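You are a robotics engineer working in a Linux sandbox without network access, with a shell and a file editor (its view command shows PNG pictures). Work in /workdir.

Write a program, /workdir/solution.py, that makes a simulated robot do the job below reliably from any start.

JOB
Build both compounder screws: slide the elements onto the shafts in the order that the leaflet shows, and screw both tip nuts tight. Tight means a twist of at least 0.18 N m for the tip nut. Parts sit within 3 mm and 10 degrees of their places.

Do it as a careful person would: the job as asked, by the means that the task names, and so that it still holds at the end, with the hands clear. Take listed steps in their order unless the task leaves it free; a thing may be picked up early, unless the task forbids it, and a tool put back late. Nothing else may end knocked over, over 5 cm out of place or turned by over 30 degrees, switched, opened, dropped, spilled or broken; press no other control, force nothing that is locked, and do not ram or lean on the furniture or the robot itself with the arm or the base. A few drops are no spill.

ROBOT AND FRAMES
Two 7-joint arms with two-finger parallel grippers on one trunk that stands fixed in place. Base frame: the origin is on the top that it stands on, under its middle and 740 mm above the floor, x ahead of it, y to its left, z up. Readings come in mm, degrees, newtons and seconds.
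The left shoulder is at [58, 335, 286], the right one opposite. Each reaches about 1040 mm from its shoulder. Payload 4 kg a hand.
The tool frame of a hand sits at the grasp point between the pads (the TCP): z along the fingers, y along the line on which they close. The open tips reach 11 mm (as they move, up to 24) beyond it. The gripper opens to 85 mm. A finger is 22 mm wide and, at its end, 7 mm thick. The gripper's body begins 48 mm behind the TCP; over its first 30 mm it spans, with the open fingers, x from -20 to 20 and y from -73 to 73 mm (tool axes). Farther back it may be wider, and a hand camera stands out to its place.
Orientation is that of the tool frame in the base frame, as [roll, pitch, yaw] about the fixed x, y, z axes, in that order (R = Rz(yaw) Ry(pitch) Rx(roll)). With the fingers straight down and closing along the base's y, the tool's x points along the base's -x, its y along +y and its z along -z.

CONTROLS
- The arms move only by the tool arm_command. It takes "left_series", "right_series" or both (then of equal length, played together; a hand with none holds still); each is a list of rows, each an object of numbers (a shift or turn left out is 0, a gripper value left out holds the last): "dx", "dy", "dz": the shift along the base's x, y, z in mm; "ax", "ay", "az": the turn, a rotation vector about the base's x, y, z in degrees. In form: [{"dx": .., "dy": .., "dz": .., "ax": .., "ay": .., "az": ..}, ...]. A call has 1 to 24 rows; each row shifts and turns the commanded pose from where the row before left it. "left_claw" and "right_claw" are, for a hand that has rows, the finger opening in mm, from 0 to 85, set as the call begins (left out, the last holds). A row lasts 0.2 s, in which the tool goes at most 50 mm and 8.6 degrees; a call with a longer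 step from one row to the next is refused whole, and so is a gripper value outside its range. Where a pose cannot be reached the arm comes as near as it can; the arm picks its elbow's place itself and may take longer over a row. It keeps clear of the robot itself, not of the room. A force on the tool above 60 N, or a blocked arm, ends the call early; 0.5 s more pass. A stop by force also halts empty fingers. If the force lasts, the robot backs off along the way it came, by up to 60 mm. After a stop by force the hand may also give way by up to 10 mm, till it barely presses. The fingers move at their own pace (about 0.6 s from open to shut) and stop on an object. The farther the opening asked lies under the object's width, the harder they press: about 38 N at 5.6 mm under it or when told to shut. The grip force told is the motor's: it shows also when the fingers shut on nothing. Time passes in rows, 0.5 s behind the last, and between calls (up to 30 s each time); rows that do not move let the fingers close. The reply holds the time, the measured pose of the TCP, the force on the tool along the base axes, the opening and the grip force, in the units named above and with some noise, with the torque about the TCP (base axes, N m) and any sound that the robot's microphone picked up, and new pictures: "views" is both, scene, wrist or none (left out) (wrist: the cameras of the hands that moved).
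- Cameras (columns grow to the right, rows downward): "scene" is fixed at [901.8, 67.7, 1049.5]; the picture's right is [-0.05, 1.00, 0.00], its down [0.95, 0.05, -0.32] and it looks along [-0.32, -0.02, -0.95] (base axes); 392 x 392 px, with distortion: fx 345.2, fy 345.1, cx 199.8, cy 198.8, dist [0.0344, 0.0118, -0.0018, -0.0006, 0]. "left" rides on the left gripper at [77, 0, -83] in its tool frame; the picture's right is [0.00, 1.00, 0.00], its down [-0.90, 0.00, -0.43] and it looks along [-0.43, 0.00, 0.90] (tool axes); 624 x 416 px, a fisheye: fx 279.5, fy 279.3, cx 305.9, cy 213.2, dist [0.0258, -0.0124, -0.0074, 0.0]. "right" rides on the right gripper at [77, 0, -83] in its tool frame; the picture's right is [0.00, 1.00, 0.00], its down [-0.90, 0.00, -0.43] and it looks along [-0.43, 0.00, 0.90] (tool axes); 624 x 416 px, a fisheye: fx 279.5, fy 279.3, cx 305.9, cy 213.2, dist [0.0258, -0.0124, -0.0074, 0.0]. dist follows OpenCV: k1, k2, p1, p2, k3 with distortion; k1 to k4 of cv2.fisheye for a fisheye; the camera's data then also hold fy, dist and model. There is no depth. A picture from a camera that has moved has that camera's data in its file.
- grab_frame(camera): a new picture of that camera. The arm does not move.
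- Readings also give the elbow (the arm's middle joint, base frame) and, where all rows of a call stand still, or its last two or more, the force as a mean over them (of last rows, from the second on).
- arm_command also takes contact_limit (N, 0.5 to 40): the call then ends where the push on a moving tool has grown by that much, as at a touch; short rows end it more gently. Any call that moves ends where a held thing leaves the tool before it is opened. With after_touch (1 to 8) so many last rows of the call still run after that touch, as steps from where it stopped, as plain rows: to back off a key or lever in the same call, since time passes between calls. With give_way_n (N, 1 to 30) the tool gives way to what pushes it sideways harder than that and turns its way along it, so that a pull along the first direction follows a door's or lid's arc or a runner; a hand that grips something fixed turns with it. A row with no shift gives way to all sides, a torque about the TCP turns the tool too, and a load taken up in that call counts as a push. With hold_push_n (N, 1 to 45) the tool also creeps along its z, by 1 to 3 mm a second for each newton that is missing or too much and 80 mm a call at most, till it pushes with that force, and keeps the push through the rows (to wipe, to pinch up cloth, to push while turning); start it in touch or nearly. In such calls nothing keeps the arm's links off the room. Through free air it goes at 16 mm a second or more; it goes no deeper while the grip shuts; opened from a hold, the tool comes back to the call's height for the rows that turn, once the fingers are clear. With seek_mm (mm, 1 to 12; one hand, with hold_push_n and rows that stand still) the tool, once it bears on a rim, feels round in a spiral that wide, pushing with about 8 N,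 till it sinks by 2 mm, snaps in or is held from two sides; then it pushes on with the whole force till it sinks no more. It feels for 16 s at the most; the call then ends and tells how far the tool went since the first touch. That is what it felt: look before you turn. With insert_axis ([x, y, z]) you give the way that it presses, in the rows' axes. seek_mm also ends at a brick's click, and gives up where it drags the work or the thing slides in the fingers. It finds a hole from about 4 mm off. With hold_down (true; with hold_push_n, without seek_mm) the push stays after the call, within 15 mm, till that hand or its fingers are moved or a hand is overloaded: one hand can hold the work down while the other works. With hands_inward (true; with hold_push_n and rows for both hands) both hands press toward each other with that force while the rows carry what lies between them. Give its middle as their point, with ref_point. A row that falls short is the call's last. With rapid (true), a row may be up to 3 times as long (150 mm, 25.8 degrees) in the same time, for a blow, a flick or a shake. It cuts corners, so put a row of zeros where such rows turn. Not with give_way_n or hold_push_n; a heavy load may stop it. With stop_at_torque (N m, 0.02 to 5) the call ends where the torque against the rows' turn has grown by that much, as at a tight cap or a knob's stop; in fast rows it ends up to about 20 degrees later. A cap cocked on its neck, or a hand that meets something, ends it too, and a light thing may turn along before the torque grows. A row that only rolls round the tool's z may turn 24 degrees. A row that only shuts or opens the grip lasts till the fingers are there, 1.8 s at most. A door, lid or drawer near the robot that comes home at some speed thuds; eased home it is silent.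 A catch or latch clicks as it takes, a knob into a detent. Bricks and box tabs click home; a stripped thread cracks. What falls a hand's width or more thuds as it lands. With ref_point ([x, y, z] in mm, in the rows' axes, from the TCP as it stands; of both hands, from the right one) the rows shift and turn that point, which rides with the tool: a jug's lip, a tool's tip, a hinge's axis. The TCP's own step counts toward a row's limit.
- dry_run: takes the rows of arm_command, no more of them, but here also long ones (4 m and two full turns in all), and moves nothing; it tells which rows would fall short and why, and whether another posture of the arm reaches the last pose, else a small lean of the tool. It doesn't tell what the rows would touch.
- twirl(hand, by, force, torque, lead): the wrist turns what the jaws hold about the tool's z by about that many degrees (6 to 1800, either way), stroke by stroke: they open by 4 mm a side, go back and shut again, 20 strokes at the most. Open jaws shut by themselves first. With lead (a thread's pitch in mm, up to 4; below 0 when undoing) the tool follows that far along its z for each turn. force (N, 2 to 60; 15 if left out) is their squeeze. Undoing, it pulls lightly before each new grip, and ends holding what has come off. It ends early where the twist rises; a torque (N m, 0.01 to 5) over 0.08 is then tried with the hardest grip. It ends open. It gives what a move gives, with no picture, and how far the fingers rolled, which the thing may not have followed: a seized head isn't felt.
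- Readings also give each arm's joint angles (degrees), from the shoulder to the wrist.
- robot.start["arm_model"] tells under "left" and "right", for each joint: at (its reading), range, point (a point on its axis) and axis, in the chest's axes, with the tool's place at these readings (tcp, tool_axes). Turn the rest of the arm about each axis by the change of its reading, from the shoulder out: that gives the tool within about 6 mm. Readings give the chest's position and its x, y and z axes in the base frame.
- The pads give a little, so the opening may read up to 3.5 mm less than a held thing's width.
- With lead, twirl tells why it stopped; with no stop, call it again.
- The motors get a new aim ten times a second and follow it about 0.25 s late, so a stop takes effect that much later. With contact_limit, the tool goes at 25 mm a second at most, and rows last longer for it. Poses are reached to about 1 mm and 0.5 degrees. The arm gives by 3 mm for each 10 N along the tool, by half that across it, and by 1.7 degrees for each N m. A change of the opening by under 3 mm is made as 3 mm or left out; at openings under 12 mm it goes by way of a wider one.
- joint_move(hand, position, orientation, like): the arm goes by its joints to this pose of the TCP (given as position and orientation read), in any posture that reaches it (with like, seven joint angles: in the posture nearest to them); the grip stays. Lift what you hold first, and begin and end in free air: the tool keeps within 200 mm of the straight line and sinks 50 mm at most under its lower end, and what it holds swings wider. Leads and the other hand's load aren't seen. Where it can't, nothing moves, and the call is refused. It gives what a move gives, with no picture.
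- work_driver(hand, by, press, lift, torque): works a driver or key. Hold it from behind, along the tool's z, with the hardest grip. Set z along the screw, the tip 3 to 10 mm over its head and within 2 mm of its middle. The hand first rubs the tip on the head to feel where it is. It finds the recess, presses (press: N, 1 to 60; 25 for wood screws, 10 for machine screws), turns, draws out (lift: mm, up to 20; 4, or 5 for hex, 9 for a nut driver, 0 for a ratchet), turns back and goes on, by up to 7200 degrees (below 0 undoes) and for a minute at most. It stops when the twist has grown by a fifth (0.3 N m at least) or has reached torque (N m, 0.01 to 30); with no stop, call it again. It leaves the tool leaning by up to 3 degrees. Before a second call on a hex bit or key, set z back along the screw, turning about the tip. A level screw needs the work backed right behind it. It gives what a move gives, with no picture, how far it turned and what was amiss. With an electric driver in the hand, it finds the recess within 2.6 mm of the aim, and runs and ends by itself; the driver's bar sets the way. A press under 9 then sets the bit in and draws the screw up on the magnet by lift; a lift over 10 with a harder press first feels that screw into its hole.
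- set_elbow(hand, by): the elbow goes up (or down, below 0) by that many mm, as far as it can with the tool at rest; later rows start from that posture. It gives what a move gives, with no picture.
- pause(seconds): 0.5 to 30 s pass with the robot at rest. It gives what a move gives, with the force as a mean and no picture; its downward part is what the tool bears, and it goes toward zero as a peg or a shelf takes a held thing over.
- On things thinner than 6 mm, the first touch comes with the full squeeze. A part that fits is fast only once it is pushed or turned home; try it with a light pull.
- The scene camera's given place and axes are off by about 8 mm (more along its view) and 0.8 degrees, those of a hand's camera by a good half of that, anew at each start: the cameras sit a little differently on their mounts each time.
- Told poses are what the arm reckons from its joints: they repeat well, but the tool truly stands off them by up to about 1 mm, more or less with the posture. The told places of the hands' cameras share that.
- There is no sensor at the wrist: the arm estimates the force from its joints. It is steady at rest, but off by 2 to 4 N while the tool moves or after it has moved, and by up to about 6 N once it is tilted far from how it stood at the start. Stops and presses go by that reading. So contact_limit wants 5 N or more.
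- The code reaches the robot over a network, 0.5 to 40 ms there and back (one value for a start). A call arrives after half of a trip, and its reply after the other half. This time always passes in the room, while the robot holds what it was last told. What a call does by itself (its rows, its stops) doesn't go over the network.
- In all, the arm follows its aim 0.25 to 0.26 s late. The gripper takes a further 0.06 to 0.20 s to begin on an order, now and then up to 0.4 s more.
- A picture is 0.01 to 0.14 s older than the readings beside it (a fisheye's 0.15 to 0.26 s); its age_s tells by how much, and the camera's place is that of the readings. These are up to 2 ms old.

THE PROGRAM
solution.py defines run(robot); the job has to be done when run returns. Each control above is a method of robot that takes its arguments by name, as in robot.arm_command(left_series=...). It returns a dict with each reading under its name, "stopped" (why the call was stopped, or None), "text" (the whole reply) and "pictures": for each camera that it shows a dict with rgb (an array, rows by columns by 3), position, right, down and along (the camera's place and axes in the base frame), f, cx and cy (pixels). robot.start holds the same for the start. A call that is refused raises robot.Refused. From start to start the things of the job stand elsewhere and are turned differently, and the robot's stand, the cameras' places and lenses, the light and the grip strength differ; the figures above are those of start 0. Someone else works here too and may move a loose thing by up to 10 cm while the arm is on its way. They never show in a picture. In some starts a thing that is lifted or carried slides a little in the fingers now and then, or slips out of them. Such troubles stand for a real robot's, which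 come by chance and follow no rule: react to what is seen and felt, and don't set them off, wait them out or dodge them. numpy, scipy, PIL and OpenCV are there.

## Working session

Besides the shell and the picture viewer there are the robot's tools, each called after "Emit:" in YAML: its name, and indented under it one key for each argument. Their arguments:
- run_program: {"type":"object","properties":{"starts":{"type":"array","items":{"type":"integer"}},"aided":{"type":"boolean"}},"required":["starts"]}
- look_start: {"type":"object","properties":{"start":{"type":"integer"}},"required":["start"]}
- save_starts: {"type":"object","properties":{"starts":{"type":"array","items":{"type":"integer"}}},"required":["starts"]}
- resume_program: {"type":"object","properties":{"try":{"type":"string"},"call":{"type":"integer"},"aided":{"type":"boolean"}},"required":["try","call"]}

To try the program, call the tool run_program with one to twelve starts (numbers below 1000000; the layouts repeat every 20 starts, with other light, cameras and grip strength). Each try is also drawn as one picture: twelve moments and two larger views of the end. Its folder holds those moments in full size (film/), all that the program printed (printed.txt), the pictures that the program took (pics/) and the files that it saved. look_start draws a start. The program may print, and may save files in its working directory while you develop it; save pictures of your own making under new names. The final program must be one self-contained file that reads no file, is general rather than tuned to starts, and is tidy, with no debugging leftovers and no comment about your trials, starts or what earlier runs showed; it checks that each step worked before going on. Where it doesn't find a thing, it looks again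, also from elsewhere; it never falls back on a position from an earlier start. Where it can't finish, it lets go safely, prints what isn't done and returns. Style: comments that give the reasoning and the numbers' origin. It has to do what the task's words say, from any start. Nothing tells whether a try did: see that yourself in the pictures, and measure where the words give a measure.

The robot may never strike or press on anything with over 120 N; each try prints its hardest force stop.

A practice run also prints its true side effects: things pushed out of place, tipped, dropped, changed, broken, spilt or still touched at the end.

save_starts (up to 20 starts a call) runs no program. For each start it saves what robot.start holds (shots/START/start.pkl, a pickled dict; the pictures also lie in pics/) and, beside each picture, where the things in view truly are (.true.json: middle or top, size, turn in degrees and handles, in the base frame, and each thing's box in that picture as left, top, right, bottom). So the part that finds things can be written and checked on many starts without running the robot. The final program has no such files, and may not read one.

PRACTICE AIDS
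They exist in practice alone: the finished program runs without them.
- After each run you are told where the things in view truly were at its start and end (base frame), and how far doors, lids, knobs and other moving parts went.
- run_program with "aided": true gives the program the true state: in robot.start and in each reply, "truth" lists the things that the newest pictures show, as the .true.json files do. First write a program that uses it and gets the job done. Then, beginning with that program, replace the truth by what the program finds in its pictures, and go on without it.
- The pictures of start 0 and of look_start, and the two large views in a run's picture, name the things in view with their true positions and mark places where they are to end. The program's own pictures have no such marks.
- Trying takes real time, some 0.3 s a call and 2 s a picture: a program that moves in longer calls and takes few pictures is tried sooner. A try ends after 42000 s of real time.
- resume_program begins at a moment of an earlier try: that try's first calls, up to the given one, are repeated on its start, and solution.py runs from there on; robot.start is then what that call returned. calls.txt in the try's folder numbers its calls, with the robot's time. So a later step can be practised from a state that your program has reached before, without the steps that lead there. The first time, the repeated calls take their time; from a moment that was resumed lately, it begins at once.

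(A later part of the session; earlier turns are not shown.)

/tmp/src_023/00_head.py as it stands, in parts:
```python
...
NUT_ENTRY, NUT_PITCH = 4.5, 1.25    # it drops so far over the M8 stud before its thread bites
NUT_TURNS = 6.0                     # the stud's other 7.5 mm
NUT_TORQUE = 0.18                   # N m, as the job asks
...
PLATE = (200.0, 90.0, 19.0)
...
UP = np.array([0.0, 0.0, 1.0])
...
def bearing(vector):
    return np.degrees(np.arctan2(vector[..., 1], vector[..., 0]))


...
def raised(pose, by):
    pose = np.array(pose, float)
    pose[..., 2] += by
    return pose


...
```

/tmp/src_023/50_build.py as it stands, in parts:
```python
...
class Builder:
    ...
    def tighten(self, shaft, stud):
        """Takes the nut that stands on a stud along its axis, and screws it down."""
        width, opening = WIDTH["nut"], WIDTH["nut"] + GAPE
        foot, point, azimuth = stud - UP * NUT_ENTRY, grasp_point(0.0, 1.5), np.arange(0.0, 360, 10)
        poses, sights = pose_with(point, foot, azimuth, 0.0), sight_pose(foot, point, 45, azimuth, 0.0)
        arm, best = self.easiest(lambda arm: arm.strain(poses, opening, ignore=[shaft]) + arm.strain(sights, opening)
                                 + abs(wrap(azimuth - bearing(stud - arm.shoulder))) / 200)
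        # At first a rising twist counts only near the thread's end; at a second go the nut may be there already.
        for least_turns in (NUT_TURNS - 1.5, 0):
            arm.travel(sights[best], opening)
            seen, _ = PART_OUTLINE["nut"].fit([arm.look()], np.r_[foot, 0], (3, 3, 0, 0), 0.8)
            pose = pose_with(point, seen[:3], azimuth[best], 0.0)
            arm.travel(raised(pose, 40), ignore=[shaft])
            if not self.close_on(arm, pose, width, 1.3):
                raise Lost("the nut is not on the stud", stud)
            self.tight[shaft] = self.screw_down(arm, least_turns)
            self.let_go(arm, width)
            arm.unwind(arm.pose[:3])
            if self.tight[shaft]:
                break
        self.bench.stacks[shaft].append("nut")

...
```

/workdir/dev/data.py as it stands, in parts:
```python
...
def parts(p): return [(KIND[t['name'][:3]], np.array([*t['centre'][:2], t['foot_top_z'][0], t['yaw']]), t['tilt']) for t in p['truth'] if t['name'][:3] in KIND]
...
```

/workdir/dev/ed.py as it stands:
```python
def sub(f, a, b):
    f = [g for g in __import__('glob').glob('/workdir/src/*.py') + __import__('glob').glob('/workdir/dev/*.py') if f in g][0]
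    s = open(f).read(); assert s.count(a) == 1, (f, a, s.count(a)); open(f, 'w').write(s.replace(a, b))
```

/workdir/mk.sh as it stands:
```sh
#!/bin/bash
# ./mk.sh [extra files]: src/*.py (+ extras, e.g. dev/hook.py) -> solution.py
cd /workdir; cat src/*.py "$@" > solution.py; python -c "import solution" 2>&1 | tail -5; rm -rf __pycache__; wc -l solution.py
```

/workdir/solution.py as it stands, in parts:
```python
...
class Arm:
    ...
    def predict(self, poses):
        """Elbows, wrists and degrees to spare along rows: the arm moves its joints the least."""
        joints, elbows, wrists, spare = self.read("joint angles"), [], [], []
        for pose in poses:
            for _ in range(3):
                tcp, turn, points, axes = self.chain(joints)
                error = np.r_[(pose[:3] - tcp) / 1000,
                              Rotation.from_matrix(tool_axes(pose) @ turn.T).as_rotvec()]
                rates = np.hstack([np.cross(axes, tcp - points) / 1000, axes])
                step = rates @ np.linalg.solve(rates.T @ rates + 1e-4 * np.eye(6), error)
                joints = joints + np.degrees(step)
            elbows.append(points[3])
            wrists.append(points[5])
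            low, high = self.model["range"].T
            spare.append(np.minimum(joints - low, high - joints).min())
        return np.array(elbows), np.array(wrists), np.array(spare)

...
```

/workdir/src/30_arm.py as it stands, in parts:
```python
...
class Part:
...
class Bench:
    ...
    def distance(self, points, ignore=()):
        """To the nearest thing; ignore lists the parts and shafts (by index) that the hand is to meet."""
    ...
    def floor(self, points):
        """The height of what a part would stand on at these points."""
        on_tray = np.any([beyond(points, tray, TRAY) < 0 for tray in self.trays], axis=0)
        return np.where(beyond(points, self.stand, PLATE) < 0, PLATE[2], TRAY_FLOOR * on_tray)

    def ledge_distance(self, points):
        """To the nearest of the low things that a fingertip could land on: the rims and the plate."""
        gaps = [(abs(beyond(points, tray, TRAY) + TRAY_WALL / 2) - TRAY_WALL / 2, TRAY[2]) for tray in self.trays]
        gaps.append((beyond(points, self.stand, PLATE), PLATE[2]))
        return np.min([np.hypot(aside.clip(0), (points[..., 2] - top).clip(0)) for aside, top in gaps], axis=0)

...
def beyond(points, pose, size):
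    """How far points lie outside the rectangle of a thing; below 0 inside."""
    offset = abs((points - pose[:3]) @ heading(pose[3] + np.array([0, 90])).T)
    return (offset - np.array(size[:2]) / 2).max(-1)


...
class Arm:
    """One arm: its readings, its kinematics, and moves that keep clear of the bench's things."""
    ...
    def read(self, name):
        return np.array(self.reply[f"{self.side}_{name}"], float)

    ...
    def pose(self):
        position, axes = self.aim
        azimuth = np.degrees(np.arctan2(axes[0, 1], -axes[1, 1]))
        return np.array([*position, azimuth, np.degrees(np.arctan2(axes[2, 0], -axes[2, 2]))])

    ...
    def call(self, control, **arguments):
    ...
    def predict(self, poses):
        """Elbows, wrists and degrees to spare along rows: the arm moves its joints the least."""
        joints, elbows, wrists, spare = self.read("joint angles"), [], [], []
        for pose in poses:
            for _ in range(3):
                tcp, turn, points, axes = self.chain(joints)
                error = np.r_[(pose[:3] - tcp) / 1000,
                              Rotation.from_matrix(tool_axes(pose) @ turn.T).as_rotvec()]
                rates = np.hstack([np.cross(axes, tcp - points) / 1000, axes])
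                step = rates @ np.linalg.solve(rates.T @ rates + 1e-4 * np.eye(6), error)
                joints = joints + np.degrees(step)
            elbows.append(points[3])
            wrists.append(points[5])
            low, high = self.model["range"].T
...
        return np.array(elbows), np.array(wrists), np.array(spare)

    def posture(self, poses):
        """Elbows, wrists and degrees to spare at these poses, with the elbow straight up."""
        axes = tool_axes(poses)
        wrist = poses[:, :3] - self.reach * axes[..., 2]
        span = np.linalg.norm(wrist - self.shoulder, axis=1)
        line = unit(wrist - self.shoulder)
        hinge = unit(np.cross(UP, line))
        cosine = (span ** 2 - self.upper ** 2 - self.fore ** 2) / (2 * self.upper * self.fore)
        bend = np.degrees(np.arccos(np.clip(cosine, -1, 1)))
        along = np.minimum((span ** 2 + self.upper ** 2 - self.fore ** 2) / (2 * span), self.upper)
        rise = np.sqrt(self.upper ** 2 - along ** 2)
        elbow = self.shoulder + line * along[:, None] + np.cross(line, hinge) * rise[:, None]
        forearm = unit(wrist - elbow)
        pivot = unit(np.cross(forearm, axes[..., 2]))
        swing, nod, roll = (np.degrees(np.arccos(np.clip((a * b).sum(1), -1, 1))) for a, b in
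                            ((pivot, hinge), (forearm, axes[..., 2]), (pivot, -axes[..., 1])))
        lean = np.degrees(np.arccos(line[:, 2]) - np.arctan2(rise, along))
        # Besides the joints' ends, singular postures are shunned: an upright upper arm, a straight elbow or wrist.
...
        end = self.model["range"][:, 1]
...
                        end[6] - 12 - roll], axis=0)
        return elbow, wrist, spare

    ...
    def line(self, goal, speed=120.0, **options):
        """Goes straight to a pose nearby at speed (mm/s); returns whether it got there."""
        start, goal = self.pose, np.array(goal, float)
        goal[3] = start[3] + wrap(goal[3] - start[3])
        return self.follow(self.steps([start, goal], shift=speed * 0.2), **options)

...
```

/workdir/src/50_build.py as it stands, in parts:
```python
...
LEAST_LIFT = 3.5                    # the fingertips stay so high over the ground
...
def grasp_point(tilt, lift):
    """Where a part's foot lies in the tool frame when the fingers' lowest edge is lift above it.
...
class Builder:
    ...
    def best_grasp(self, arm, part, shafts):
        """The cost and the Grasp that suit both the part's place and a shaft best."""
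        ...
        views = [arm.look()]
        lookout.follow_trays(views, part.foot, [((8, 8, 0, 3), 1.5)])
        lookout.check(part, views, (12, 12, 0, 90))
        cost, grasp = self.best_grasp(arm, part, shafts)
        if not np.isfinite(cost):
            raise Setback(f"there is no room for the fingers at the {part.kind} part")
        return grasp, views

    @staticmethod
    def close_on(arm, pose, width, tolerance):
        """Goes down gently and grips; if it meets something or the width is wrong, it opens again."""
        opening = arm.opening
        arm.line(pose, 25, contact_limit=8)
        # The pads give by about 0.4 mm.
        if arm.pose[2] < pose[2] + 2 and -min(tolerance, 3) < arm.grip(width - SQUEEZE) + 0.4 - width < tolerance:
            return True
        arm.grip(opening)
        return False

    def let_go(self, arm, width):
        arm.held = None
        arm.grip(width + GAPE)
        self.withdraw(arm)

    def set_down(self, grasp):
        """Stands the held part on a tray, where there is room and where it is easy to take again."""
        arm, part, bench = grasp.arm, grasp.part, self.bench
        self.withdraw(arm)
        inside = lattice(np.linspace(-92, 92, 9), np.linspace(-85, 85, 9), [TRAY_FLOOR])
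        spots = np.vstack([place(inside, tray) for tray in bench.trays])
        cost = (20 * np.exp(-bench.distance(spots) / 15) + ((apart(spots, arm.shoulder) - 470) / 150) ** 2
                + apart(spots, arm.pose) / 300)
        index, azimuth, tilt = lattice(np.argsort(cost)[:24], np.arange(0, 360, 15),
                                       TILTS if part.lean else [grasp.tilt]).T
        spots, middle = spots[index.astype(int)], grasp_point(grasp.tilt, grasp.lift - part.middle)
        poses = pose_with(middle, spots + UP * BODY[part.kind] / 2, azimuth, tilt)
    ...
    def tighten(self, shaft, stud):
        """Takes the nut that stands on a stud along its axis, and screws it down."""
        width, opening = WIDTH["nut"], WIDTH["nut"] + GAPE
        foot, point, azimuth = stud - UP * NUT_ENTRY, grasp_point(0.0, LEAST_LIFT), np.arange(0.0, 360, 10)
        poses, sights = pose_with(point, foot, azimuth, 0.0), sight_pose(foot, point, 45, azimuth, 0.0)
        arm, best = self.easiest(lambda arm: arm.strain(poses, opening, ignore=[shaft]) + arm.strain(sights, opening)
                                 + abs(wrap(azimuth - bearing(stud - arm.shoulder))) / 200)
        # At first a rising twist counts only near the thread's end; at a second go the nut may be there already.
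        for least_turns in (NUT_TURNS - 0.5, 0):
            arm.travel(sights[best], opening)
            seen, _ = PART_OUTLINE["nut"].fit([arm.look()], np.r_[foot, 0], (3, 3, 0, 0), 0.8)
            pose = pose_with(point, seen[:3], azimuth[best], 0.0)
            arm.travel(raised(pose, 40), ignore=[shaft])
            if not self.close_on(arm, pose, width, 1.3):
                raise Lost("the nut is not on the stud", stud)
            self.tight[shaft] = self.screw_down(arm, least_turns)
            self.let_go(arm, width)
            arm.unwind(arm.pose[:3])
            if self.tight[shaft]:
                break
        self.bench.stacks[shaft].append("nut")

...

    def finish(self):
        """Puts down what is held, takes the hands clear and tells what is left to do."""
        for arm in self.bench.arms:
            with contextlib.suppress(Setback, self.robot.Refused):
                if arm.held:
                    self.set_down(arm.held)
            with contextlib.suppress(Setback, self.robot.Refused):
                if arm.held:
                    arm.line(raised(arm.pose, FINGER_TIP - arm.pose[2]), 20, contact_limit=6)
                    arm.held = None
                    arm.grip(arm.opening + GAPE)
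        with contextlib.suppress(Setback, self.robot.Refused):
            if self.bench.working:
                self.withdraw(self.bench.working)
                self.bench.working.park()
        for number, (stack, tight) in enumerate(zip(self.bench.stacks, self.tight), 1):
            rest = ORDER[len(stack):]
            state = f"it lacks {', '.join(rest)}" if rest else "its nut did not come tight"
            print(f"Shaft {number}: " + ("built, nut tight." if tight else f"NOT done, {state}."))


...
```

```bash
cd /workdir && cat dev/t_feas.py && cp -r src /tmp/src_023 && cat > /tmp/e2.py <<'EOF'
import sys, re; sys.path.insert(0, '/workdir/dev')
from ed import sub
s = open('/workdir/src/50_build.py').read()
a = s.index('    @staticmethod\n    def screw_down'); b = s.index('    def finish(self):')
s = s[:a] + '''    @staticmethod
    def screw_down(arm, least_turns):
        """Returns whether, after at least so many turns, the twist rose to the torque asked for twice running."""
        def twirl(by, torque):
            nonlocal turns
            reply = arm.call("twirl", hand=arm.side, by=float(by), force=20, torque=torque, lead=NUT_PITCH)
            turns += reply.get("fingers rolled", 0) / 360
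            # The tool drifts along the nut, and fingertips that rub on the stack feel like a tight nut.
            arm.line(raised(arm.pose, height - NUT_PITCH * min(turns, NUT_TURNS) - arm.pose[2]))
            return "torque asked" in str(reply["stopped"])

        height, turns = arm.pose[2], 0.0
        for _ in range(7):
            if twirl(np.clip(360 * (NUT_TURNS - turns) + 90, 180, 900), NUT_TORQUE) and turns >= least_turns:
                # A harder stroke covers the reading's error. A weak grip slips in it, and has to pass the plain one.
                if twirl(40, 1.5 * NUT_TORQUE) or twirl(60, NUT_TORQUE):
                    return True
        return False

''' + s[b:]
open('/workdir/src/50_build.py', 'w').write(s)
sub('50_build', 'grasp_point(0.0, 1.5), np.arange', 'grasp_point(0.0, LEAST_LIFT), np.arange')
sub('50_build', '(NUT_TURNS - 1.5, 0)', '(NUT_TURNS - 0.5, 0)')
sub('30_arm', '''        end = self.model["range"][:, 1]
        spare = np.min([2 * (lean - 8), bend - 15, end[3] - 4 - bend, 140 - swing, nod - 15, end[5] - 5 - nod,
''', '''        # A hand that rises above the forearm's line has to pass it widely, or the wrist bends over backward.
        crook = np.maximum(nod * np.cos(np.radians(swing)) - 13, nod - 45)
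        end = self.model["range"][:, 1]
        spare = np.min([2 * (lean - 8), bend - 15, end[3] - 4 - bend, 140 - swing, crook, end[5] - 5 - nod,
''')
sub('30_arm', '''            spare.append(np.minimum(joints - low, high - joints).min())''', '''            spare.append(min(*(joints - low), *(high - joints), abs(joints[5]) - 4))''')
EOF
python /tmp/e2.py
```

```text
from data import *
class Fake:
    def __init__(self, n): self.start = pickle.load(open(f'/workdir/shots/{n}/start.pkl', 'rb'))
def world(run):
    L = pics(run); b = Builder(Fake(int(run.split('start')[1]) % 20)); B = b.bench
    pose = lambda t: np.array([*t['centre'][:2], 0, t['yaw']])
    B.stand = pose(things(L, 'stand')[0]); B.trays = [pose(t) for t in things(L, 'tray')]
    line = [l for l in open(glob.glob(f'/workdir/runs/{run}/printed.txt')[0]) if l.startswith('   parts')][1]
    B.leaflet = np.array(eval(line.split('leaf ')[1].split(']')[0] + ']')); B.leaflet_doubt = 8
    B.area = np.r_[np.mean(B.trays, 0)[:3], bearing(B.trays[1] - B.trays[0])]
    B.stacks = (list(ORDER[:3]), list(ORDER[:4]))
    return b, B
if __name__ == '__main__':
    b, B = world(sys.argv[2:][int(sys.argv[1])]); rng = np.random.default_rng(0)
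    front = heading(B.leaflet[3]); side = np.cross(UP, front)
    for v in range(-150, 151, 25):
        row = ['', '']
        for u in range(-175, 176, 25):
            p = B.stand[:3] + front * v + side * u; p[2] = B.floor(p)
            bad = B.distance(p + UP * 10) < 15 or (p - B.leaflet[:3]) @ front < 18 or -5 < beyond(p, B.stand, PLATE) < 18 or (p[2] < 10 and B.ledge_distance(p) < 18)
            for i, lean in enumerate((0, 90)):
                part = Part('short', np.r_[p, rng.uniform(0, 360)], lean=lean, middle=17.5); B.parts = [part]
                row[i] += ' ' + ('#' if bad else '.' if b.choose('short', []) else 'X'); B.parts = []
        print(row[0], '   |', row[1])
```

```bash
cd /workdir && grep -c "crook" src/30_arm.py; cat par.sh; cat > dev/t_reach.py <<'EOF'
from data import *
import re
class Fake:
    def __init__(self, n): self.start = pickle.load(open(f'/workdir/shots/{n}/start.pkl', 'rb'))
def world(d):
    b = Builder(Fake(int(d.split('start')[1]) % 20)); B = b.bench
    line = [l for l in open(d + '/printed.txt') if l.startswith('   parts')][1]
    vec = lambda s: [np.array(eval(x)) for x in re.findall(r'\[[^\]]*\]', s)]
    B.trays = vec(line.split('trays')[1].split('stand')[0]); B.stand = vec(line.split('stand')[1])[0]
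    B.leaflet = vec(line.split('leaf')[1])[0]; B.leaflet_doubt = 8
    B.area = np.r_[np.mean(B.trays, 0)[:3], bearing(B.trays[1] - B.trays[0])]
    B.parts = [Part(k, np.array(eval(p)), float(s)) for k, p, s in re.findall(r'(\w+)(\[[^\]]*\])/([\d.]+)', line.split('trays')[0])]
    return b, B
if __name__ == '__main__':
    new = Arm.posture; ns = dict(globals()); exec(open('/tmp/src_023/30_arm.py').read(), ns); old = ns['Arm'].posture
    for d in (sorted(glob.glob('/workdir/runs/023*') + glob.glob('/workdir/runs/018*') + glob.glob('/workdir/runs/016*')))[int(sys.argv[1])::2]:
        b, B = world(d); out = []
        for f in (old, new):
            Arm.posture = f; direct = 0; rng = np.random.default_rng(0)
            for part in B.parts:
                c, g = min((b.best_grasp(a, part, [rng.integers(2)]) for a in B.arms), key=lambda c: c[0]); direct += g.shaft is not None and np.isfinite(c)
            n = ok = 0
            while n < 24:
                a = B.parts[rng.integers(len(B.parts))].foot; p = a + rng.uniform(0, 0.9) * (B.stand[:3] - a) + rng.normal(size=3) * 40; p[2] = B.floor(p)
                if B.distance(p + UP * 10) < 20 or -5 < beyond(p, B.stand, PLATE) < 18 or (p[2] < 10 and B.ledge_distance(p) < 18): continue
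                part = Part(*[('short', 'nut')[n % 2]], np.r_[p, rng.uniform(0, 360)], lean=(90, 133)[n % 2], middle=(17.5, 15)[n % 2]); n += 1
                B.parts.append(part); ok += any(np.isfinite(b.best_grasp(a, part, [0])[0]) for a in B.arms); B.parts.pop()
            out.append(f'{direct}/{len(B.parts)} {ok}/24')
        print(d[14:], out, flush=True)
EOF
timeout 560 bash par.sh dev/t_reach.py 2>&1 | tail -24
```

```text
2
#!/bin/bash
# runs a dev test on both halves of the data
export OMP_NUM_THREADS=1 OPENBLAS_NUM_THREADS=1
python $1 0 ${@:2} >/tmp/0.txt 2>&1 & python $1 1 ${@:2} >/tmp/1.txt 2>&1; wait
tail -qn ${N:-20} /tmp/0.txt /tmp/1.txt | cut -c1-${W:-220}
  File "/workdir/dev/t_reach.py", line 9, in world
    B.trays = vec(line.split('trays')[1].split('stand')[0]); B.stand = vec(line.split('stand')[1])[0]
                                                                       ~~~^^^^^^^^^^^^^^^^^^^^^^^^
  File "/workdir/dev/t_reach.py", line 8, in <lambda>
    vec = lambda s: [np.array(eval(x)) for x in re.findall(r'\[[^\]]*\]', s)]
                              ~~~~^^^
  File "<string>", line 1
    ['[-0.4, -1.9, 0.7, -0.2, -0.5, -0.0]
     ^
SyntaxError: unterminated string literal (detected at line 1)
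Traceback (most recent call last):
  File "/workdir/dev/t_reach.py", line 17, in <module>
    b, B = world(d); out = []
           ~~~~~^^^
  File "/workdir/dev/t_reach.py", line 9, in world
    B.trays = vec(line.split('trays')[1].split('stand')[0]); B.stand = vec(line.split('stand')[1])[0]
                                                                       ~~~^^^^^^^^^^^^^^^^^^^^^^^^
  File "/workdir/dev/t_reach.py", line 8, in <lambda>
    vec = lambda s: [np.array(eval(x)) for x in re.findall(r'\[[^\]]*\]', s)]
                              ~~~~^^^
  File "<string>", line 1
    ['[4.0, 3.8, 3.4, -0.3, -0.0, 0.0]
     ^
SyntaxError: unterminated string literal (detected at line 1)
```

```bash
cd /workdir && sed -i "s/re.findall(r'\\\\\[\[^\\\\\]\]\*\\\\\]', s)/re.findall(r'\\\\[[-0-9., ]*\\\\]', s)/" dev/t_reach.py && grep -n "vec = " dev/t_reach.py && timeout 560 bash par.sh dev/t_reach.py 2>&1 | tail -24
```

```text
8:    vec = lambda s: [np.array(eval(x)) for x in re.findall(r'\[[-0-9., ]*\]', s)]
016_start421 ['14/14 24/24', '14/14 24/24']
018_start708 ['13/13 24/24', '13/13 24/24']
018_start750 ['14/14 23/24', '14/14 23/24']
018_start792 ['14/14 24/24', '14/14 24/24']
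018_start834 ['14/14 23/24', '14/14 23/24']
023_start1000 ['14/14 24/24', '14/14 24/24']
023_start1044 ['14/14 23/24', '14/14 23/24']
023_start1086 ['14/14 23/24', '14/14 23/24']
023_start1136 ['14/14 24/24', '14/14 24/24']
023_start1178 ['14/14 23/24', '14/14 23/24']
016_start463 ['14/14 24/24', '14/14 24/24']
018_start729 ['14/14 23/24', '14/14 23/24']
018_start771 ['14/14 24/24', '14/14 24/24']
018_start813 ['14/14 24/24', '14/14 24/24']
018_start855 ['14/14 24/24', '14/14 24/24']
023_start1022 ['14/14 24/24', '14/14 24/24']
023_start1065 ['14/14 23/24', '14/14 23/24']
023_start1107 ['14/14 23/24', '14/14 23/24']
023_start1157 ['14/14 24/24', '14/14 24/24']
023_start1199 ['14/14 24/24', '14/14 24/24']
```

```bash
cd /workdir && bash mk.sh dev/hook.py && df -h /workdir | tail -1
```

```text
1681 solution.py
/dev/vda        252G  9.0G   73G  12% /
```

Emit:
run_program:
  starts: [1022,1107,1201,1223,1248,1269,1290,1311,1332,1353]
  aided: false

```text
start 1022: the program ran to its end; ended at 993 s after 328 calls; force stops 0; side effects: none; picture: runs/024_start1022/film.png
truly, at the start (base frame, mm): screw shaft stand middle [424.0, 113.0, 88.0], turned 48.0 degrees; long conveying element middle [368.0, -63.0, 19.0], turned 51.0 degrees; long conveying element middle [645.0, 232.0, 19.0], turned 39.0 degrees; short conveying element middle [292.0, -69.0, 13.0], turned 132.0 degrees; short conveying element middle [425.0, -214.0, 9.0], turned 141.0 degrees; kneading block middle [385.0, -126.0, 17.0], turned -131.0 degrees; kneading block middle [711.0, 414.0, 17.0], turned 169.0 degrees; long conveying element middle [248.0, -179.0, 19.0], turned 141.0 degrees; long conveying element middle [774.0, 322.0, 19.0], turned -152.0 degrees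; toothed mixing element middle [735.0, 187.0, 12.0], turned -89.0 degrees; toothed mixing element middle [783.0, 395.0, 12.0], turned -110.0 degrees; short conveying element middle [615.0, 148.0, 9.0], turned 76.0 degrees; short conveying element middle [201.0, -125.0, 13.0], turned -17.0 degrees; tip nut middle [689.0, 339.0, 18.0], turned 23.0 degrees; tip nut middle [283.0, -349.0, 14.0], turned -102.0 degrees; compounder screw leaflet middle [300.0, 309.0, 133.0], turned 52.0 degrees
truly, at the end (base frame, mm): screw shaft stand middle [424.0, 113.0, 88.0], turned 48.0 degrees; long conveying element middle [391.0, 76.0, 43.0], turned 45.0 degrees; long conveying element middle [457.0, 150.0, 43.0], turned -132.0 degrees; short conveying element middle [391.0, 76.0, 67.0], turned 50.0 degrees; short conveying element middle [457.0, 150.0, 156.0], turned -131.0 degrees; kneading block middle [391.0, 76.0, 88.0], turned 48.0 degrees; kneading block middle [457.0, 150.0, 88.0], turned 48.0 degrees; long conveying element middle [391.0, 76.0, 116.0], turned 46.0 degrees; long conveying element middle [457.0, 150.0, 116.0], turned 48.0 degrees; toothed mixing element middle [457.0, 150.0, 139.0], turned -134.0 degrees; toothed mixing element middle [391.0, 76.0, 139.0], turned 51.0 degrees; short conveying element middle [457.0, 150.0, 67.0], turned -134.0 degrees; short conveying element middle [391.0, 76.0, 156.0], turned -131.0 degrees; tip nut middle [457.0, 150.0, 178.0], turned 119.0 degrees; tip nut middle [391.0, 76.0, 178.0], turned 37.0 degrees; compounder screw leaflet middle [300.0, 309.0, 133.0], turned 52.0 degrees

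start 1107: the program ran to its end; ended at 1099 s after 368 calls; force stops 0; side effects: none; picture: runs/024_start1107/film.png
truly, at the start (base frame, mm): screw shaft stand middle [431.0, 35.0, 88.0], turned -56.0 degrees; long conveying element middle [462.0, -264.0, 19.0], turned -76.0 degrees; long conveying element middle [509.0, 256.0, 19.0], turned -124.0 degrees; short conveying element middle [569.0, -349.0, 13.0], turned 78.0 degrees; short conveying element middle [455.0, -395.0, 13.0], turned 100.0 degrees; kneading block middle [556.0, -270.0, 17.0], turned 6.0 degrees; kneading block middle [440.0, 422.0, 17.0], turned 134.0 degrees; long conveying element middle [405.0, -182.0, 19.0], turned -55.0 degrees; long conveying element middle [457.0, 326.0, 19.0], turned 62.0 degrees; toothed mixing element middle [563.0, 353.0, 12.0], turned -32.0 degrees; toothed mixing element middle [517.0, 417.0, 12.0], turned -134.0 degrees; short conveying element middle [406.0, 217.0, 13.0], turned 126.0 degrees; short conveying element middle [594.0, -181.0, 13.0], turned 122.0 degrees; tip nut middle [601.0, 210.0, 18.0], turned -76.0 degrees; tip nut middle [502.0, -461.0, 14.0], turned -54.0 degrees; second element tray middle [490.0, 313.0, 6.0], turned 98.0 degrees
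truly, at the end (base frame, mm): screw shaft stand middle [431.0, 35.0, 88.0], turned -56.0 degrees; long conveying element middle [403.0, 76.0, 43.0], turned -53.0 degrees; long conveying element middle [403.0, 76.0, 116.0], turned 120.0 degrees; short conveying element middle [459.0, -6.0, 156.0], turned -55.0 degrees; short conveying element middle [403.0, 76.0, 156.0], turned 122.0 degrees; kneading block middle [459.0, -7.0, 88.0], turned -53.0 degrees; kneading block middle [403.0, 76.0, 88.0], turned -59.0 degrees; long conveying element middle [459.0, -7.0, 43.0], turned -55.0 degrees; long conveying element middle [459.0, -6.0, 116.0], turned 125.0 degrees; toothed mixing element middle [403.0, 76.0, 139.0], turned -56.0 degrees; toothed mixing element middle [459.0, -6.0, 139.0], turned 124.0 degrees; short conveying element middle [403.0, 76.0, 67.0], turned -52.0 degrees; short conveying element middle [459.0, -7.0, 67.0], turned -58.0 degrees; tip nut middle [403.0, 76.0, 178.0], turned 47.0 degrees; tip nut middle [459.0, -6.0, 178.0], turned -35.0 degrees; near end flap middle [450.0, -735.0, 1.0], turned to 150.0 degrees (shut 0.0, open 170.0)
truly, parts that move: near end flap turns from 0 (shut) to 170 (open) degrees: 150 at the start, 150 to 150 on the way, 150 at the end

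start 1201: the program ran to its end; ended at 1368 s after 615 calls; force stops 0; side effects: none; picture: runs/024_start1201/film.png
truly, at the start (base frame, mm): screw shaft stand middle [592.0, -17.0, 88.0], turned 142.0 degrees; long conveying element middle [193.0, -135.0, 19.0], turned 70.0 degrees; long conveying element middle [602.0, 138.0, 15.0], turned 105.0 degrees; short conveying element middle [323.0, -179.0, 13.0], turned -44.0 degrees; short conveying element middle [137.0, -83.0, 9.0], turned -64.0 degrees; kneading block middle [286.0, -126.0, 17.0], turned -61.0 degrees; kneading block middle [601.0, 376.0, 13.0], turned -120.0 degrees; long conveying element middle [296.0, -49.0, 19.0], turned -47.0 degrees; long conveying element middle [661.0, 336.0, 19.0], turned 45.0 degrees; toothed mixing element middle [763.0, 210.0, 12.0], turned 95.0 degrees; toothed mixing element middle [841.0, 298.0, 12.0], turned -61.0 degrees; short conveying element middle [569.0, 282.0, 13.0], turned -76.0 degrees; short conveying element middle [332.0, -93.0, 13.0], turned -132.0 degrees; tip nut middle [718.0, 319.0, 18.0], turned -36.0 degrees; tip nut middle [441.0, -198.0, 14.0], turned 28.0 degrees; first element tray middle [283.0, -148.0, 6.0], turned 45.0 degrees
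truly, at the end (base frame, mm): screw shaft stand middle [593.0, -17.0, 88.0], turned 142.0 degrees; long conveying element middle [553.0, 13.0, 116.0], turned -36.0 degrees; long conveying element middle [553.0, 13.0, 43.0], turned -37.0 degrees; short conveying element middle [553.0, 13.0, 67.0], turned 143.0 degrees; short conveying element middle [632.0, -48.0, 156.0], turned 141.0 degrees; kneading block middle [632.0, -48.0, 88.0], turned 143.0 degrees; kneading block middle [553.0, 13.0, 88.0], turned -39.0 degrees; long conveying element middle [632.0, -48.0, 43.0], turned 145.0 degrees; long conveying element middle [632.0, -48.0, 116.0], turned -36.0 degrees; toothed mixing element middle [632.0, -48.0, 139.0], turned -40.0 degrees; toothed mixing element middle [553.0, 13.0, 139.0], turned 140.0 degrees; short conveying element middle [553.0, 13.0, 156.0], turned 141.0 degrees; short conveying element middle [632.0, -48.0, 67.0], turned -34.0 degrees; tip nut middle [632.0, -48.0, 178.0], turned -76.0 degrees; tip nut middle [553.0, 13.0, 178.0], turned 116.0 degrees; compounder screw leaflet middle [317.0, 288.0, 133.0], turned 40.0 degrees
truly, parts that move: near end flap turns from 0 (shut) to 170 (open) degrees: 150 at the start, 150 to 150 on the way, 150 at the end

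start 1223: the program ran to its end; ended at 956 s after 317 calls; force stops 0; side effects: none; picture: runs/024_start1223/film.png
truly, at the start (base frame, mm): screw shaft stand middle [544.0, -59.0, 88.0], turned -24.0 degrees; long conveying element middle [289.0, -251.0, 19.0], turned -72.0 degrees; long conveying element middle [702.0, 258.0, 19.0], turned 59.0 degrees; short conveying element middle [202.0, -152.0, 13.0], turned -136.0 degrees; short conveying element middle [206.0, -18.0, 9.0], turned -75.0 degrees; kneading block middle [349.0, -122.0, 17.0], turned -48.0 degrees; kneading block middle [718.0, 392.0, 17.0], turned 45.0 degrees; long conveying element middle [324.0, -55.0, 19.0], turned -94.0 degrees; long conveying element middle [818.0, 288.0, 19.0], turned 121.0 degrees; toothed mixing element middle [779.0, 206.0, 12.0], turned -150.0 degrees; toothed mixing element middle [897.0, 320.0, 8.0], turned -76.0 degrees; short conveying element middle [566.0, 153.0, 9.0], turned 76.0 degrees; short conveying element middle [394.0, -190.0, 13.0], turned -111.0 degrees; tip nut middle [733.0, 152.0, 18.0], turned 149.0 degrees; tip nut middle [306.0, -333.0, 14.0], turned -45.0 degrees; compounder screw leaflet middle [345.0, 316.0, 133.0], turned 36.0 degrees
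truly, at the end (base frame, mm): screw shaft stand middle [544.0, -59.0, 88.0], turned -24.0 degrees; long conveying element middle [498.0, -39.0, 116.0], turned 156.0 degrees; long conveying element middle [590.0, -79.0, 43.0], turned -25.0 degrees; short conveying element middle [498.0, -39.0, 156.0], turned -25.0 degrees; short conveying element middle [590.0, -79.0, 156.0], turned -24.0 degrees; kneading block middle [498.0, -39.0, 88.0], turned -20.0 degrees; kneading block middle [590.0, -79.0, 88.0], turned -27.0 degrees; long conveying element middle [499.0, -39.0, 43.0], turned 155.0 degrees; long conveying element middle [590.0, -79.0, 116.0], turned -22.0 degrees; toothed mixing element middle [590.0, -79.0, 139.0], turned 154.0 degrees; toothed mixing element middle [498.0, -39.0, 139.0], turned 156.0 degrees; short conveying element middle [499.0, -39.0, 67.0], turned -27.0 degrees; short conveying element middle [590.0, -79.0, 67.0], turned -21.0 degrees; tip nut middle [590.0, -79.0, 178.0], turned 71.0 degrees; tip nut middle [499.0, -39.0, 178.0], turned 21.0 degrees; compounder screw leaflet middle [345.0, 316.0, 133.0], turned 36.0 degrees

start 1248: the program ran to its end; ended at 970 s after 315 calls; force stops 0; side effects: none; picture: runs/024_start1248/film.png
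truly, at the start (base frame, mm): screw shaft stand middle [463.0, 152.0, 88.0], turned -145.0 degrees; long conveying element middle [244.0, -88.0, 19.0], turned -25.0 degrees; long conveying element middle [683.0, 229.0, 19.0], turned 51.0 degrees; short conveying element middle [299.0, -20.0, 13.0], turned 85.0 degrees; short conveying element middle [194.0, -180.0, 13.0], turned -3.0 degrees; kneading block middle [298.0, -176.0, 17.0], turned 84.0 degrees; kneading block middle [858.0, 338.0, 17.0], turned 105.0 degrees; long conveying element middle [389.0, -80.0, 19.0], turned 94.0 degrees; long conveying element middle [704.0, 352.0, 19.0], turned 119.0 degrees; toothed mixing element middle [744.0, 292.0, 12.0], turned 128.0 degrees; toothed mixing element middle [775.0, 377.0, 12.0], turned 53.0 degrees; short conveying element middle [648.0, 313.0, 13.0], turned 152.0 degrees; short conveying element middle [341.0, -233.0, 13.0], turned 157.0 degrees; tip nut middle [746.0, 146.0, 18.0], turned -143.0 degrees; tip nut middle [254.0, -344.0, 14.0], turned 101.0 degrees; first element tray middle [304.0, -141.0, 6.0], turned 34.0 degrees
truly, at the end (base frame, mm): screw shaft stand middle [463.0, 152.0, 88.0], turned -146.0 degrees; long conveying element middle [422.0, 124.0, 116.0], turned -145.0 degrees; long conveying element middle [504.0, 180.0, 43.0], turned -148.0 degrees; short conveying element middle [422.0, 124.0, 67.0], turned -143.0 degrees; short conveying element middle [422.0, 124.0, 156.0], turned -145.0 degrees; kneading block middle [422.0, 124.0, 88.0], turned -150.0 degrees; kneading block middle [504.0, 180.0, 88.0], turned 31.0 degrees; long conveying element middle [422.0, 124.0, 43.0], turned 31.0 degrees; long conveying element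 middle [504.0, 180.0, 116.0], turned 35.0 degrees; toothed mixing element middle [504.0, 180.0, 139.0], turned 34.0 degrees; toothed mixing element middle [422.0, 124.0, 139.0], turned -145.0 degrees; short conveying element middle [504.0, 180.0, 67.0], turned 30.0 degrees; short conveying element middle [504.0, 180.0, 156.0], turned -146.0 degrees; tip nut middle [504.0, 180.0, 178.0], turned -174.0 degrees; tip nut middle [422.0, 124.0, 178.0], turned -112.0 degrees; compounder screw leaflet middle [315.0, 295.0, 133.0], turned 47.0 degrees

start 1269: the program ran to its end; ended at 1326 s after 578 calls; force stops 0; side effects: none; picture: runs/024_start1269/film.png
truly, at the start (base frame, mm): screw shaft stand middle [430.0, 102.0, 88.0], turned 48.0 degrees; long conveying element middle [171.0, -107.0, 19.0], turned -84.0 degrees; long conveying element middle [585.0, 146.0, 15.0], turned -29.0 degrees; short conveying element middle [281.0, -254.0, 13.0], turned 161.0 degrees; short conveying element middle [127.0, -153.0, 13.0], turned 158.0 degrees; kneading block middle [287.0, -34.0, 17.0], turned -130.0 degrees; kneading block middle [758.0, 522.0, 13.0], turned -23.0 degrees; long conveying element middle [286.0, -131.0, 19.0], turned 27.0 degrees; long conveying element middle [767.0, 216.0, 19.0], turned 1.0 degrees; toothed mixing element middle [751.0, 304.0, 12.0], turned 172.0 degrees; toothed mixing element middle [817.0, 334.0, 12.0], turned 29.0 degrees; short conveying element middle [697.0, 189.0, 13.0], turned 172.0 degrees; short conveying element middle [401.0, -128.0, 13.0], turned 39.0 degrees; tip nut middle [694.0, 366.0, 18.0], turned -51.0 degrees; tip nut middle [297.0, -334.0, 14.0], turned -127.0 degrees; compounder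 screw leaflet middle [332.0, 306.0, 133.0], turned 56.0 degrees
truly, at the end (base frame, mm): screw shaft stand middle [430.0, 102.0, 88.0], turned 48.0 degrees; long conveying element middle [397.0, 65.0, 116.0], turned -133.0 degrees; long conveying element middle [463.0, 140.0, 43.0], turned 46.0 degrees; short conveying element middle [397.0, 65.0, 156.0], turned 47.0 degrees; short conveying element middle [463.0, 140.0, 156.0], turned 46.0 degrees; kneading block middle [397.0, 65.0, 88.0], turned 48.0 degrees; kneading block middle [463.0, 140.0, 88.0], turned -134.0 degrees; long conveying element middle [397.0, 65.0, 43.0], turned -130.0 degrees; long conveying element middle [463.0, 140.0, 116.0], turned -130.0 degrees; toothed mixing element middle [463.0, 139.0, 139.0], turned 47.0 degrees; toothed mixing element middle [397.0, 65.0, 139.0], turned -134.0 degrees; short conveying element middle [463.0, 140.0, 67.0], turned 44.0 degrees; short conveying element middle [397.0, 65.0, 67.0], turned 48.0 degrees; tip nut middle [463.0, 140.0, 178.0], turned 104.0 degrees; tip nut middle [397.0, 65.0, 178.0], turned -9.0 degrees; compounder screw leaflet middle [332.0, 306.0, 133.0], turned 56.0 degrees

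start 1290: the program ran to its end; ended at 1188 s after 480 calls; force stops 0; side effects: none; picture: runs/024_start1290/film.png
truly, at the start (base frame, mm): screw shaft stand middle [419.0, 110.0, 88.0], turned 51.0 degrees; long conveying element middle [305.0, -162.0, 19.0], turned 127.0 degrees; long conveying element middle [611.0, 305.0, 19.0], turned -122.0 degrees; short conveying element middle [364.0, -207.0, 13.0], turned 7.0 degrees; short conveying element middle [310.0, -327.0, 9.0], turned 70.0 degrees; kneading block middle [332.0, -78.0, 17.0], turned -97.0 degrees; kneading block middle [652.0, 431.0, 13.0], turned -125.0 degrees; long conveying element middle [264.0, -34.0, 19.0], turned -75.0 degrees; long conveying element middle [694.0, 365.0, 19.0], turned 26.0 degrees; toothed mixing element middle [776.0, 209.0, 12.0], turned -169.0 degrees; toothed mixing element middle [911.0, 269.0, 8.0], turned 147.0 degrees; short conveying element middle [679.0, 280.0, 13.0], turned 139.0 degrees; short conveying element middle [379.0, -124.0, 13.0], turned 60.0 degrees; tip nut middle [742.0, 323.0, 18.0], turned 104.0 degrees; tip nut middle [470.0, -172.0, 14.0], turned -91.0 degrees; second element tray middle [714.0, 283.0, 6.0], turned 45.0 degrees
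truly, at the end (base frame, mm): screw shaft stand middle [420.0, 110.0, 88.0], turned 51.0 degrees; long conveying element middle [388.0, 72.0, 116.0], turned -128.0 degrees; long conveying element middle [451.0, 149.0, 43.0], turned 53.0 degrees; short conveying element middle [388.0, 71.0, 156.0], turned -129.0 degrees; short conveying element middle [451.0, 149.0, 156.0], turned -130.0 degrees; kneading block middle [388.0, 71.0, 88.0], turned -126.0 degrees; kneading block middle [451.0, 149.0, 88.0], turned 53.0 degrees; long conveying element middle [388.0, 72.0, 43.0], turned 52.0 degrees; long conveying element middle [451.0, 149.0, 116.0], turned -126.0 degrees; toothed mixing element middle [388.0, 71.0, 139.0], turned 48.0 degrees; toothed mixing element middle [451.0, 149.0, 139.0], turned -130.0 degrees; short conveying element middle [451.0, 149.0, 67.0], turned 51.0 degrees; short conveying element middle [388.0, 71.0, 67.0], turned -131.0 degrees; tip nut middle [451.0, 149.0, 178.0], turned -24.0 degrees; tip nut middle [388.0, 71.0, 178.0], turned -3.0 degrees

start 1311: the program ran to its end; ended at 1150 s after 410 calls; force stops 0; side effects: none; picture: runs/024_start1311/film.png
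truly, at the start (base frame, mm): screw shaft stand middle [412.0, 103.0, 88.0], turned 63.0 degrees; long conveying element middle [236.0, -41.0, 19.0], turned 162.0 degrees; long conveying element middle [635.0, 277.0, 19.0], turned -142.0 degrees; short conveying element middle [397.0, -118.0, 13.0], turned 24.0 degrees; short conveying element middle [159.0, -184.0, 13.0], turned 130.0 degrees; kneading block middle [211.0, -100.0, 17.0], turned 119.0 degrees; kneading block middle [663.0, 436.0, 13.0], turned -140.0 degrees; long conveying element middle [345.0, -61.0, 19.0], turned -106.0 degrees; long conveying element middle [726.0, 370.0, 19.0], turned 0.0 degrees; toothed mixing element middle [794.0, 233.0, 12.0], turned 61.0 degrees; toothed mixing element middle [821.0, 344.0, 12.0], turned -80.0 degrees; short conveying element middle [607.0, 111.0, 9.0], turned 58.0 degrees; short conveying element middle [286.0, -115.0, 13.0], turned 177.0 degrees; tip nut middle [724.0, 122.0, 18.0], turned 73.0 degrees; tip nut middle [272.0, -356.0, 14.0], turned -162.0 degrees; compounder screw leaflet middle [343.0, 332.0, 133.0], turned 41.0 degrees
truly, at the end (base frame, mm): screw shaft stand middle [412.0, 103.0, 88.0], turned 63.0 degrees; long conveying element middle [389.0, 59.0, 43.0], turned -116.0 degrees; long conveying element middle [435.0, 148.0, 116.0], turned 66.0 degrees; short conveying element middle [435.0, 148.0, 67.0], turned 62.0 degrees; short conveying element middle [389.0, 59.0, 156.0], turned -117.0 degrees; kneading block middle [389.0, 59.0, 88.0], turned 59.0 degrees; kneading block middle [435.0, 148.0, 88.0], turned 60.0 degrees; long conveying element middle [435.0, 148.0, 43.0], turned -114.0 degrees; long conveying element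 middle [389.0, 59.0, 116.0], turned -119.0 degrees; toothed mixing element middle [435.0, 148.0, 139.0], turned -117.0 degrees; toothed mixing element middle [389.0, 59.0, 139.0], turned 63.0 degrees; short conveying element middle [435.0, 148.0, 156.0], turned 65.0 degrees; short conveying element middle [389.0, 59.0, 67.0], turned 64.0 degrees; tip nut middle [435.0, 148.0, 178.0], turned -7.0 degrees; tip nut middle [389.0, 59.0, 178.0], turned 15.0 degrees; compounder screw leaflet middle [343.0, 332.0, 133.0], turned 41.0 degrees

start 1332: the program ran to its end; ended at 983 s after 324 calls; force stops 0; side effects: none; picture: runs/024_start1332/film.png
truly, at the start (base frame, mm): screw shaft stand middle [415.0, 101.0, 88.0], turned 50.0 degrees; long conveying element middle [351.0, -172.0, 19.0], turned 89.0 degrees; long conveying element middle [532.0, 218.0, 15.0], turned 166.0 degrees; short conveying element middle [190.0, -135.0, 13.0], turned 6.0 degrees; short conveying element middle [380.0, -260.0, 9.0], turned 87.0 degrees; kneading block middle [285.0, -192.0, 17.0], turned 71.0 degrees; kneading block middle [791.0, 365.0, 17.0], turned -90.0 degrees; long conveying element middle [294.0, -65.0, 19.0], turned -35.0 degrees; long conveying element middle [704.0, 335.0, 19.0], turned -153.0 degrees; toothed mixing element middle [797.0, 255.0, 12.0], turned -113.0 degrees; toothed mixing element middle [925.0, 293.0, 8.0], turned 3.0 degrees; short conveying element middle [692.0, 191.0, 13.0], turned 124.0 degrees; short conveying element middle [274.0, -6.0, 13.0], turned 170.0 degrees; tip nut middle [758.0, 300.0, 18.0], turned -171.0 degrees; tip nut middle [279.0, -353.0, 14.0], turned 5.0 degrees; compounder screw leaflet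 middle [323.0, 336.0, 133.0], turned 51.0 degrees
truly, at the end (base frame, mm): screw shaft stand middle [415.0, 101.0, 88.0], turned 50.0 degrees; long conveying element middle [383.0, 63.0, 116.0], turned -133.0 degrees; long conveying element middle [447.0, 139.0, 43.0], turned 47.0 degrees; short conveying element middle [383.0, 63.0, 67.0], turned -131.0 degrees; short conveying element middle [447.0, 139.0, 156.0], turned -129.0 degrees; kneading block middle [383.0, 63.0, 88.0], turned 51.0 degrees; kneading block middle [447.0, 139.0, 88.0], turned 51.0 degrees; long conveying element middle [383.0, 63.0, 43.0], turned -129.0 degrees; long conveying element middle [447.0, 139.0, 116.0], turned 50.0 degrees; toothed mixing element middle [447.0, 139.0, 139.0], turned 50.0 degrees; toothed mixing element middle [383.0, 63.0, 139.0], turned -128.0 degrees; short conveying element middle [447.0, 139.0, 67.0], turned 53.0 degrees; short conveying element middle [383.0, 63.0, 156.0], turned -130.0 degrees; tip nut middle [447.0, 139.0, 178.0], turned 4.0 degrees; tip nut middle [383.0, 63.0, 178.0], turned 155.0 degrees; compounder screw leaflet middle [323.0, 336.0, 133.0], turned 51.0 degrees

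start 1353: the program ran to its end; ended at 1200 s after 480 calls; force stops 0; side effects: none; picture: runs/024_start1353/film.png
truly, at the start (base frame, mm): screw shaft stand middle [432.0, -28.0, 88.0], turned 103.0 degrees; long conveying element middle [500.0, -213.0, 19.0], turned -134.0 degrees; long conveying element middle [536.0, 105.0, 15.0], turned -107.0 degrees; short conveying element middle [419.0, -220.0, 13.0], turned 18.0 degrees; short conveying element middle [654.0, -328.0, 9.0], turned -40.0 degrees; kneading block middle [491.0, -291.0, 17.0], turned 14.0 degrees; kneading block middle [501.0, 405.0, 17.0], turned 60.0 degrees; long conveying element middle [438.0, -374.0, 19.0], turned 140.0 degrees; long conveying element middle [548.0, 302.0, 19.0], turned -153.0 degrees; toothed mixing element middle [441.0, 378.0, 12.0], turned 60.0 degrees; toothed mixing element middle [571.0, 408.0, 12.0], turned -28.0 degrees; short conveying element middle [465.0, 141.0, 9.0], turned 23.0 degrees; short conveying element middle [567.0, -251.0, 13.0], turned 161.0 degrees; tip nut middle [605.0, 327.0, 18.0], turned 180.0 degrees; tip nut middle [558.0, -409.0, 18.0], turned 147.0 degrees; second element tray middle [505.0, 305.0, 6.0], turned 90.0 degrees
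truly, at the end (base frame, mm): screw shaft stand middle [432.0, -28.0, 88.0], turned 103.0 degrees; long conveying element middle [443.0, -77.0, 43.0], turned -80.0 degrees; long conveying element middle [420.0, 20.0, 43.0], turned -75.0 degrees; short conveying element middle [443.0, -77.0, 67.0], turned -80.0 degrees; short conveying element middle [420.0, 20.0, 156.0], turned 103.0 degrees; kneading block middle [443.0, -77.0, 88.0], turned 100.0 degrees; kneading block middle [420.0, 20.0, 88.0], turned -78.0 degrees; long conveying element middle [443.0, -77.0, 116.0], turned -74.0 degrees; long conveying element middle [420.0, 20.0, 116.0], turned 102.0 degrees; toothed mixing element middle [420.0, 20.0, 139.0], turned -77.0 degrees; toothed mixing element middle [443.0, -77.0, 139.0], turned -75.0 degrees; short conveying element middle [420.0, 20.0, 67.0], turned -74.0 degrees; short conveying element middle [443.0, -77.0, 156.0], turned -77.0 degrees; tip nut middle [420.0, 20.0, 178.0], turned 3.0 degrees; tip nut middle [443.0, -77.0, 178.0], turned 137.0 degrees; near end flap middle [450.0, -735.0, 1.0], turned to 150.0 degrees (shut 0.0, open 170.0)
truly, parts that move: near end flap turns from 0 (shut) to 170 (open) degrees: 150 at the start, 150 to 150 on the way, 150 at the end
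```

```bash
cd /workdir; cat > dev/brief.py <<'EOF'
"""brief.py RUN: one short line of events per try, and the twirls"""
import re, glob, sys, collections
for d in sorted(glob.glob(f'/workdir/runs/{sys.argv[1]}*')):
    out = []; tw = []; dots = 0
    for l in open(d + '/printed.txt'):
        w = l.split()
        if not w: continue
        if ' twirl ' in l:
            r = re.search(r"rolled': ([-\d.]+)", l); tw.append((r.group(1)[:-2] if r else '?') + '*' * ('torque asked' in l))
        elif w[0] == '.': dots += 1
        elif w[0] == 'NOTE':
            if 'left the tool' in l: out.append(f'slip{w[1]}@{w[6][:-3]}')
            elif 'thud' not in l: out.append(f'NOTE{w[1]}:' + l.split(' w ')[1][5:45].strip())
        elif w[0].isdigit():
            if w[1] == 'tighten': tw.append('|')
            if 'RAISED' in l and w[1] != 'check' and 'slipped' not in l: out.append(f'{w[1]}{w[0]}!' + ('moved' if 'not where' in l else l.split('RAISED')[1].strip()[:60]))
            elif w[1] in ('inspect', 'set_down', 'search_shaft'): out.append(w[1][:4] + ('-' if 'False' in l else ''))
            elif w[1] == 'seek': out.append(f'seek{w[0]}' + w[2][1:3] + 'N' * ('None)' in l))
            if w[1] in ('thread', 'slide_on') and dots > 2: out.append(f'{w[1]}{w[0]}x{dots}')
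            dots = 0
        elif w[0] in ('Giving', 'CRASH') or 'NOT done' in l: out.append(l.strip()[:80])
    n = collections.Counter(l.split()[3] for l in open(d + '/calls.txt'))
    print(d.split('start')[1], f"c{n['arm_command']} e{n['set_elbow']}", ' '.join(out)[:600], '||', ' '.join(tw))
EOF
python dev/brief.py 024
```

```text
1022 c300 e19 slide_on326x3 slide_on398x3 slide_on464x4 || 870 900 371* 1* | 900 850 394* 1* |
1107 c343 e16 pick190!moved seek215sh slip372@94 seek393lo slip574@106 seek592sh || 900 900 342* 2* | 870 890 399* 1* |
1201 c576 e30 slip205@87 seek227sh slide_on549!Setback('the long element hangs on the shaft') slide_on549x57 set_ slide_on631x6 slide_on676x8 slide_on771!Setback('the short element hangs on the shaft') slide_on771x31 set_ slip1080@97 seek1096nu carry1126!moved set_ || 900 900 321* 2* | 880 900 369* 2* |
1223 c291 e17  || 880 900 369* 2* | 900 900 361* 1* |
1248 c293 e12 slide_on449x3 || 900 850 394* 11* | 900 900 352* 40 1* |
1269 c552 e15 slide_on256x4 slide_on322x4 slide_on414!Setback('the long element hangs on the shaft') slide_on414x33 set_ slide_on526x3 slide_on563x3 slide_on602x4 slide_on751!Setback('the short element hangs on the shaft') slide_on751x53 set_ slide_on829x22 || 870 900 371* 40 2* | 900 840 422* 40 1* |
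1290 c454 e16 slide_on200x3 slide_on322x3 slide_on390x4 thread477x10 slide_on552!Setback('the toothed element hangs on the shaft') slide_on552x37 set_ slide_on633x3 slide_on705x22 || 900 850 414* 2* | 860 900 399* 40 1* |
1311 c378 e22 slip178@102 seek196lo slip277@198 insp seek342sh slide_on439x3 slide_on489x10 slide_on630x5 thread658x3 slide_on667x3 thread700x3 || 900 840 397* 40 2* | 860 900 399* 2* |
1332 c296 e19 slide_on189x3 slide_on221x4 || 860 900 381* 2* | 900 840 397* 1* |
1353 c454 e16 slide_on166x4 slide_on266x3 slide_on512!Setback('the long element hangs on the shaft') slide_on512x57 set_ slip536@89 seek557lo slide_on689x3 thread748x3 || 900 750 501* 40 2* | 900 900 369* 1* |
```

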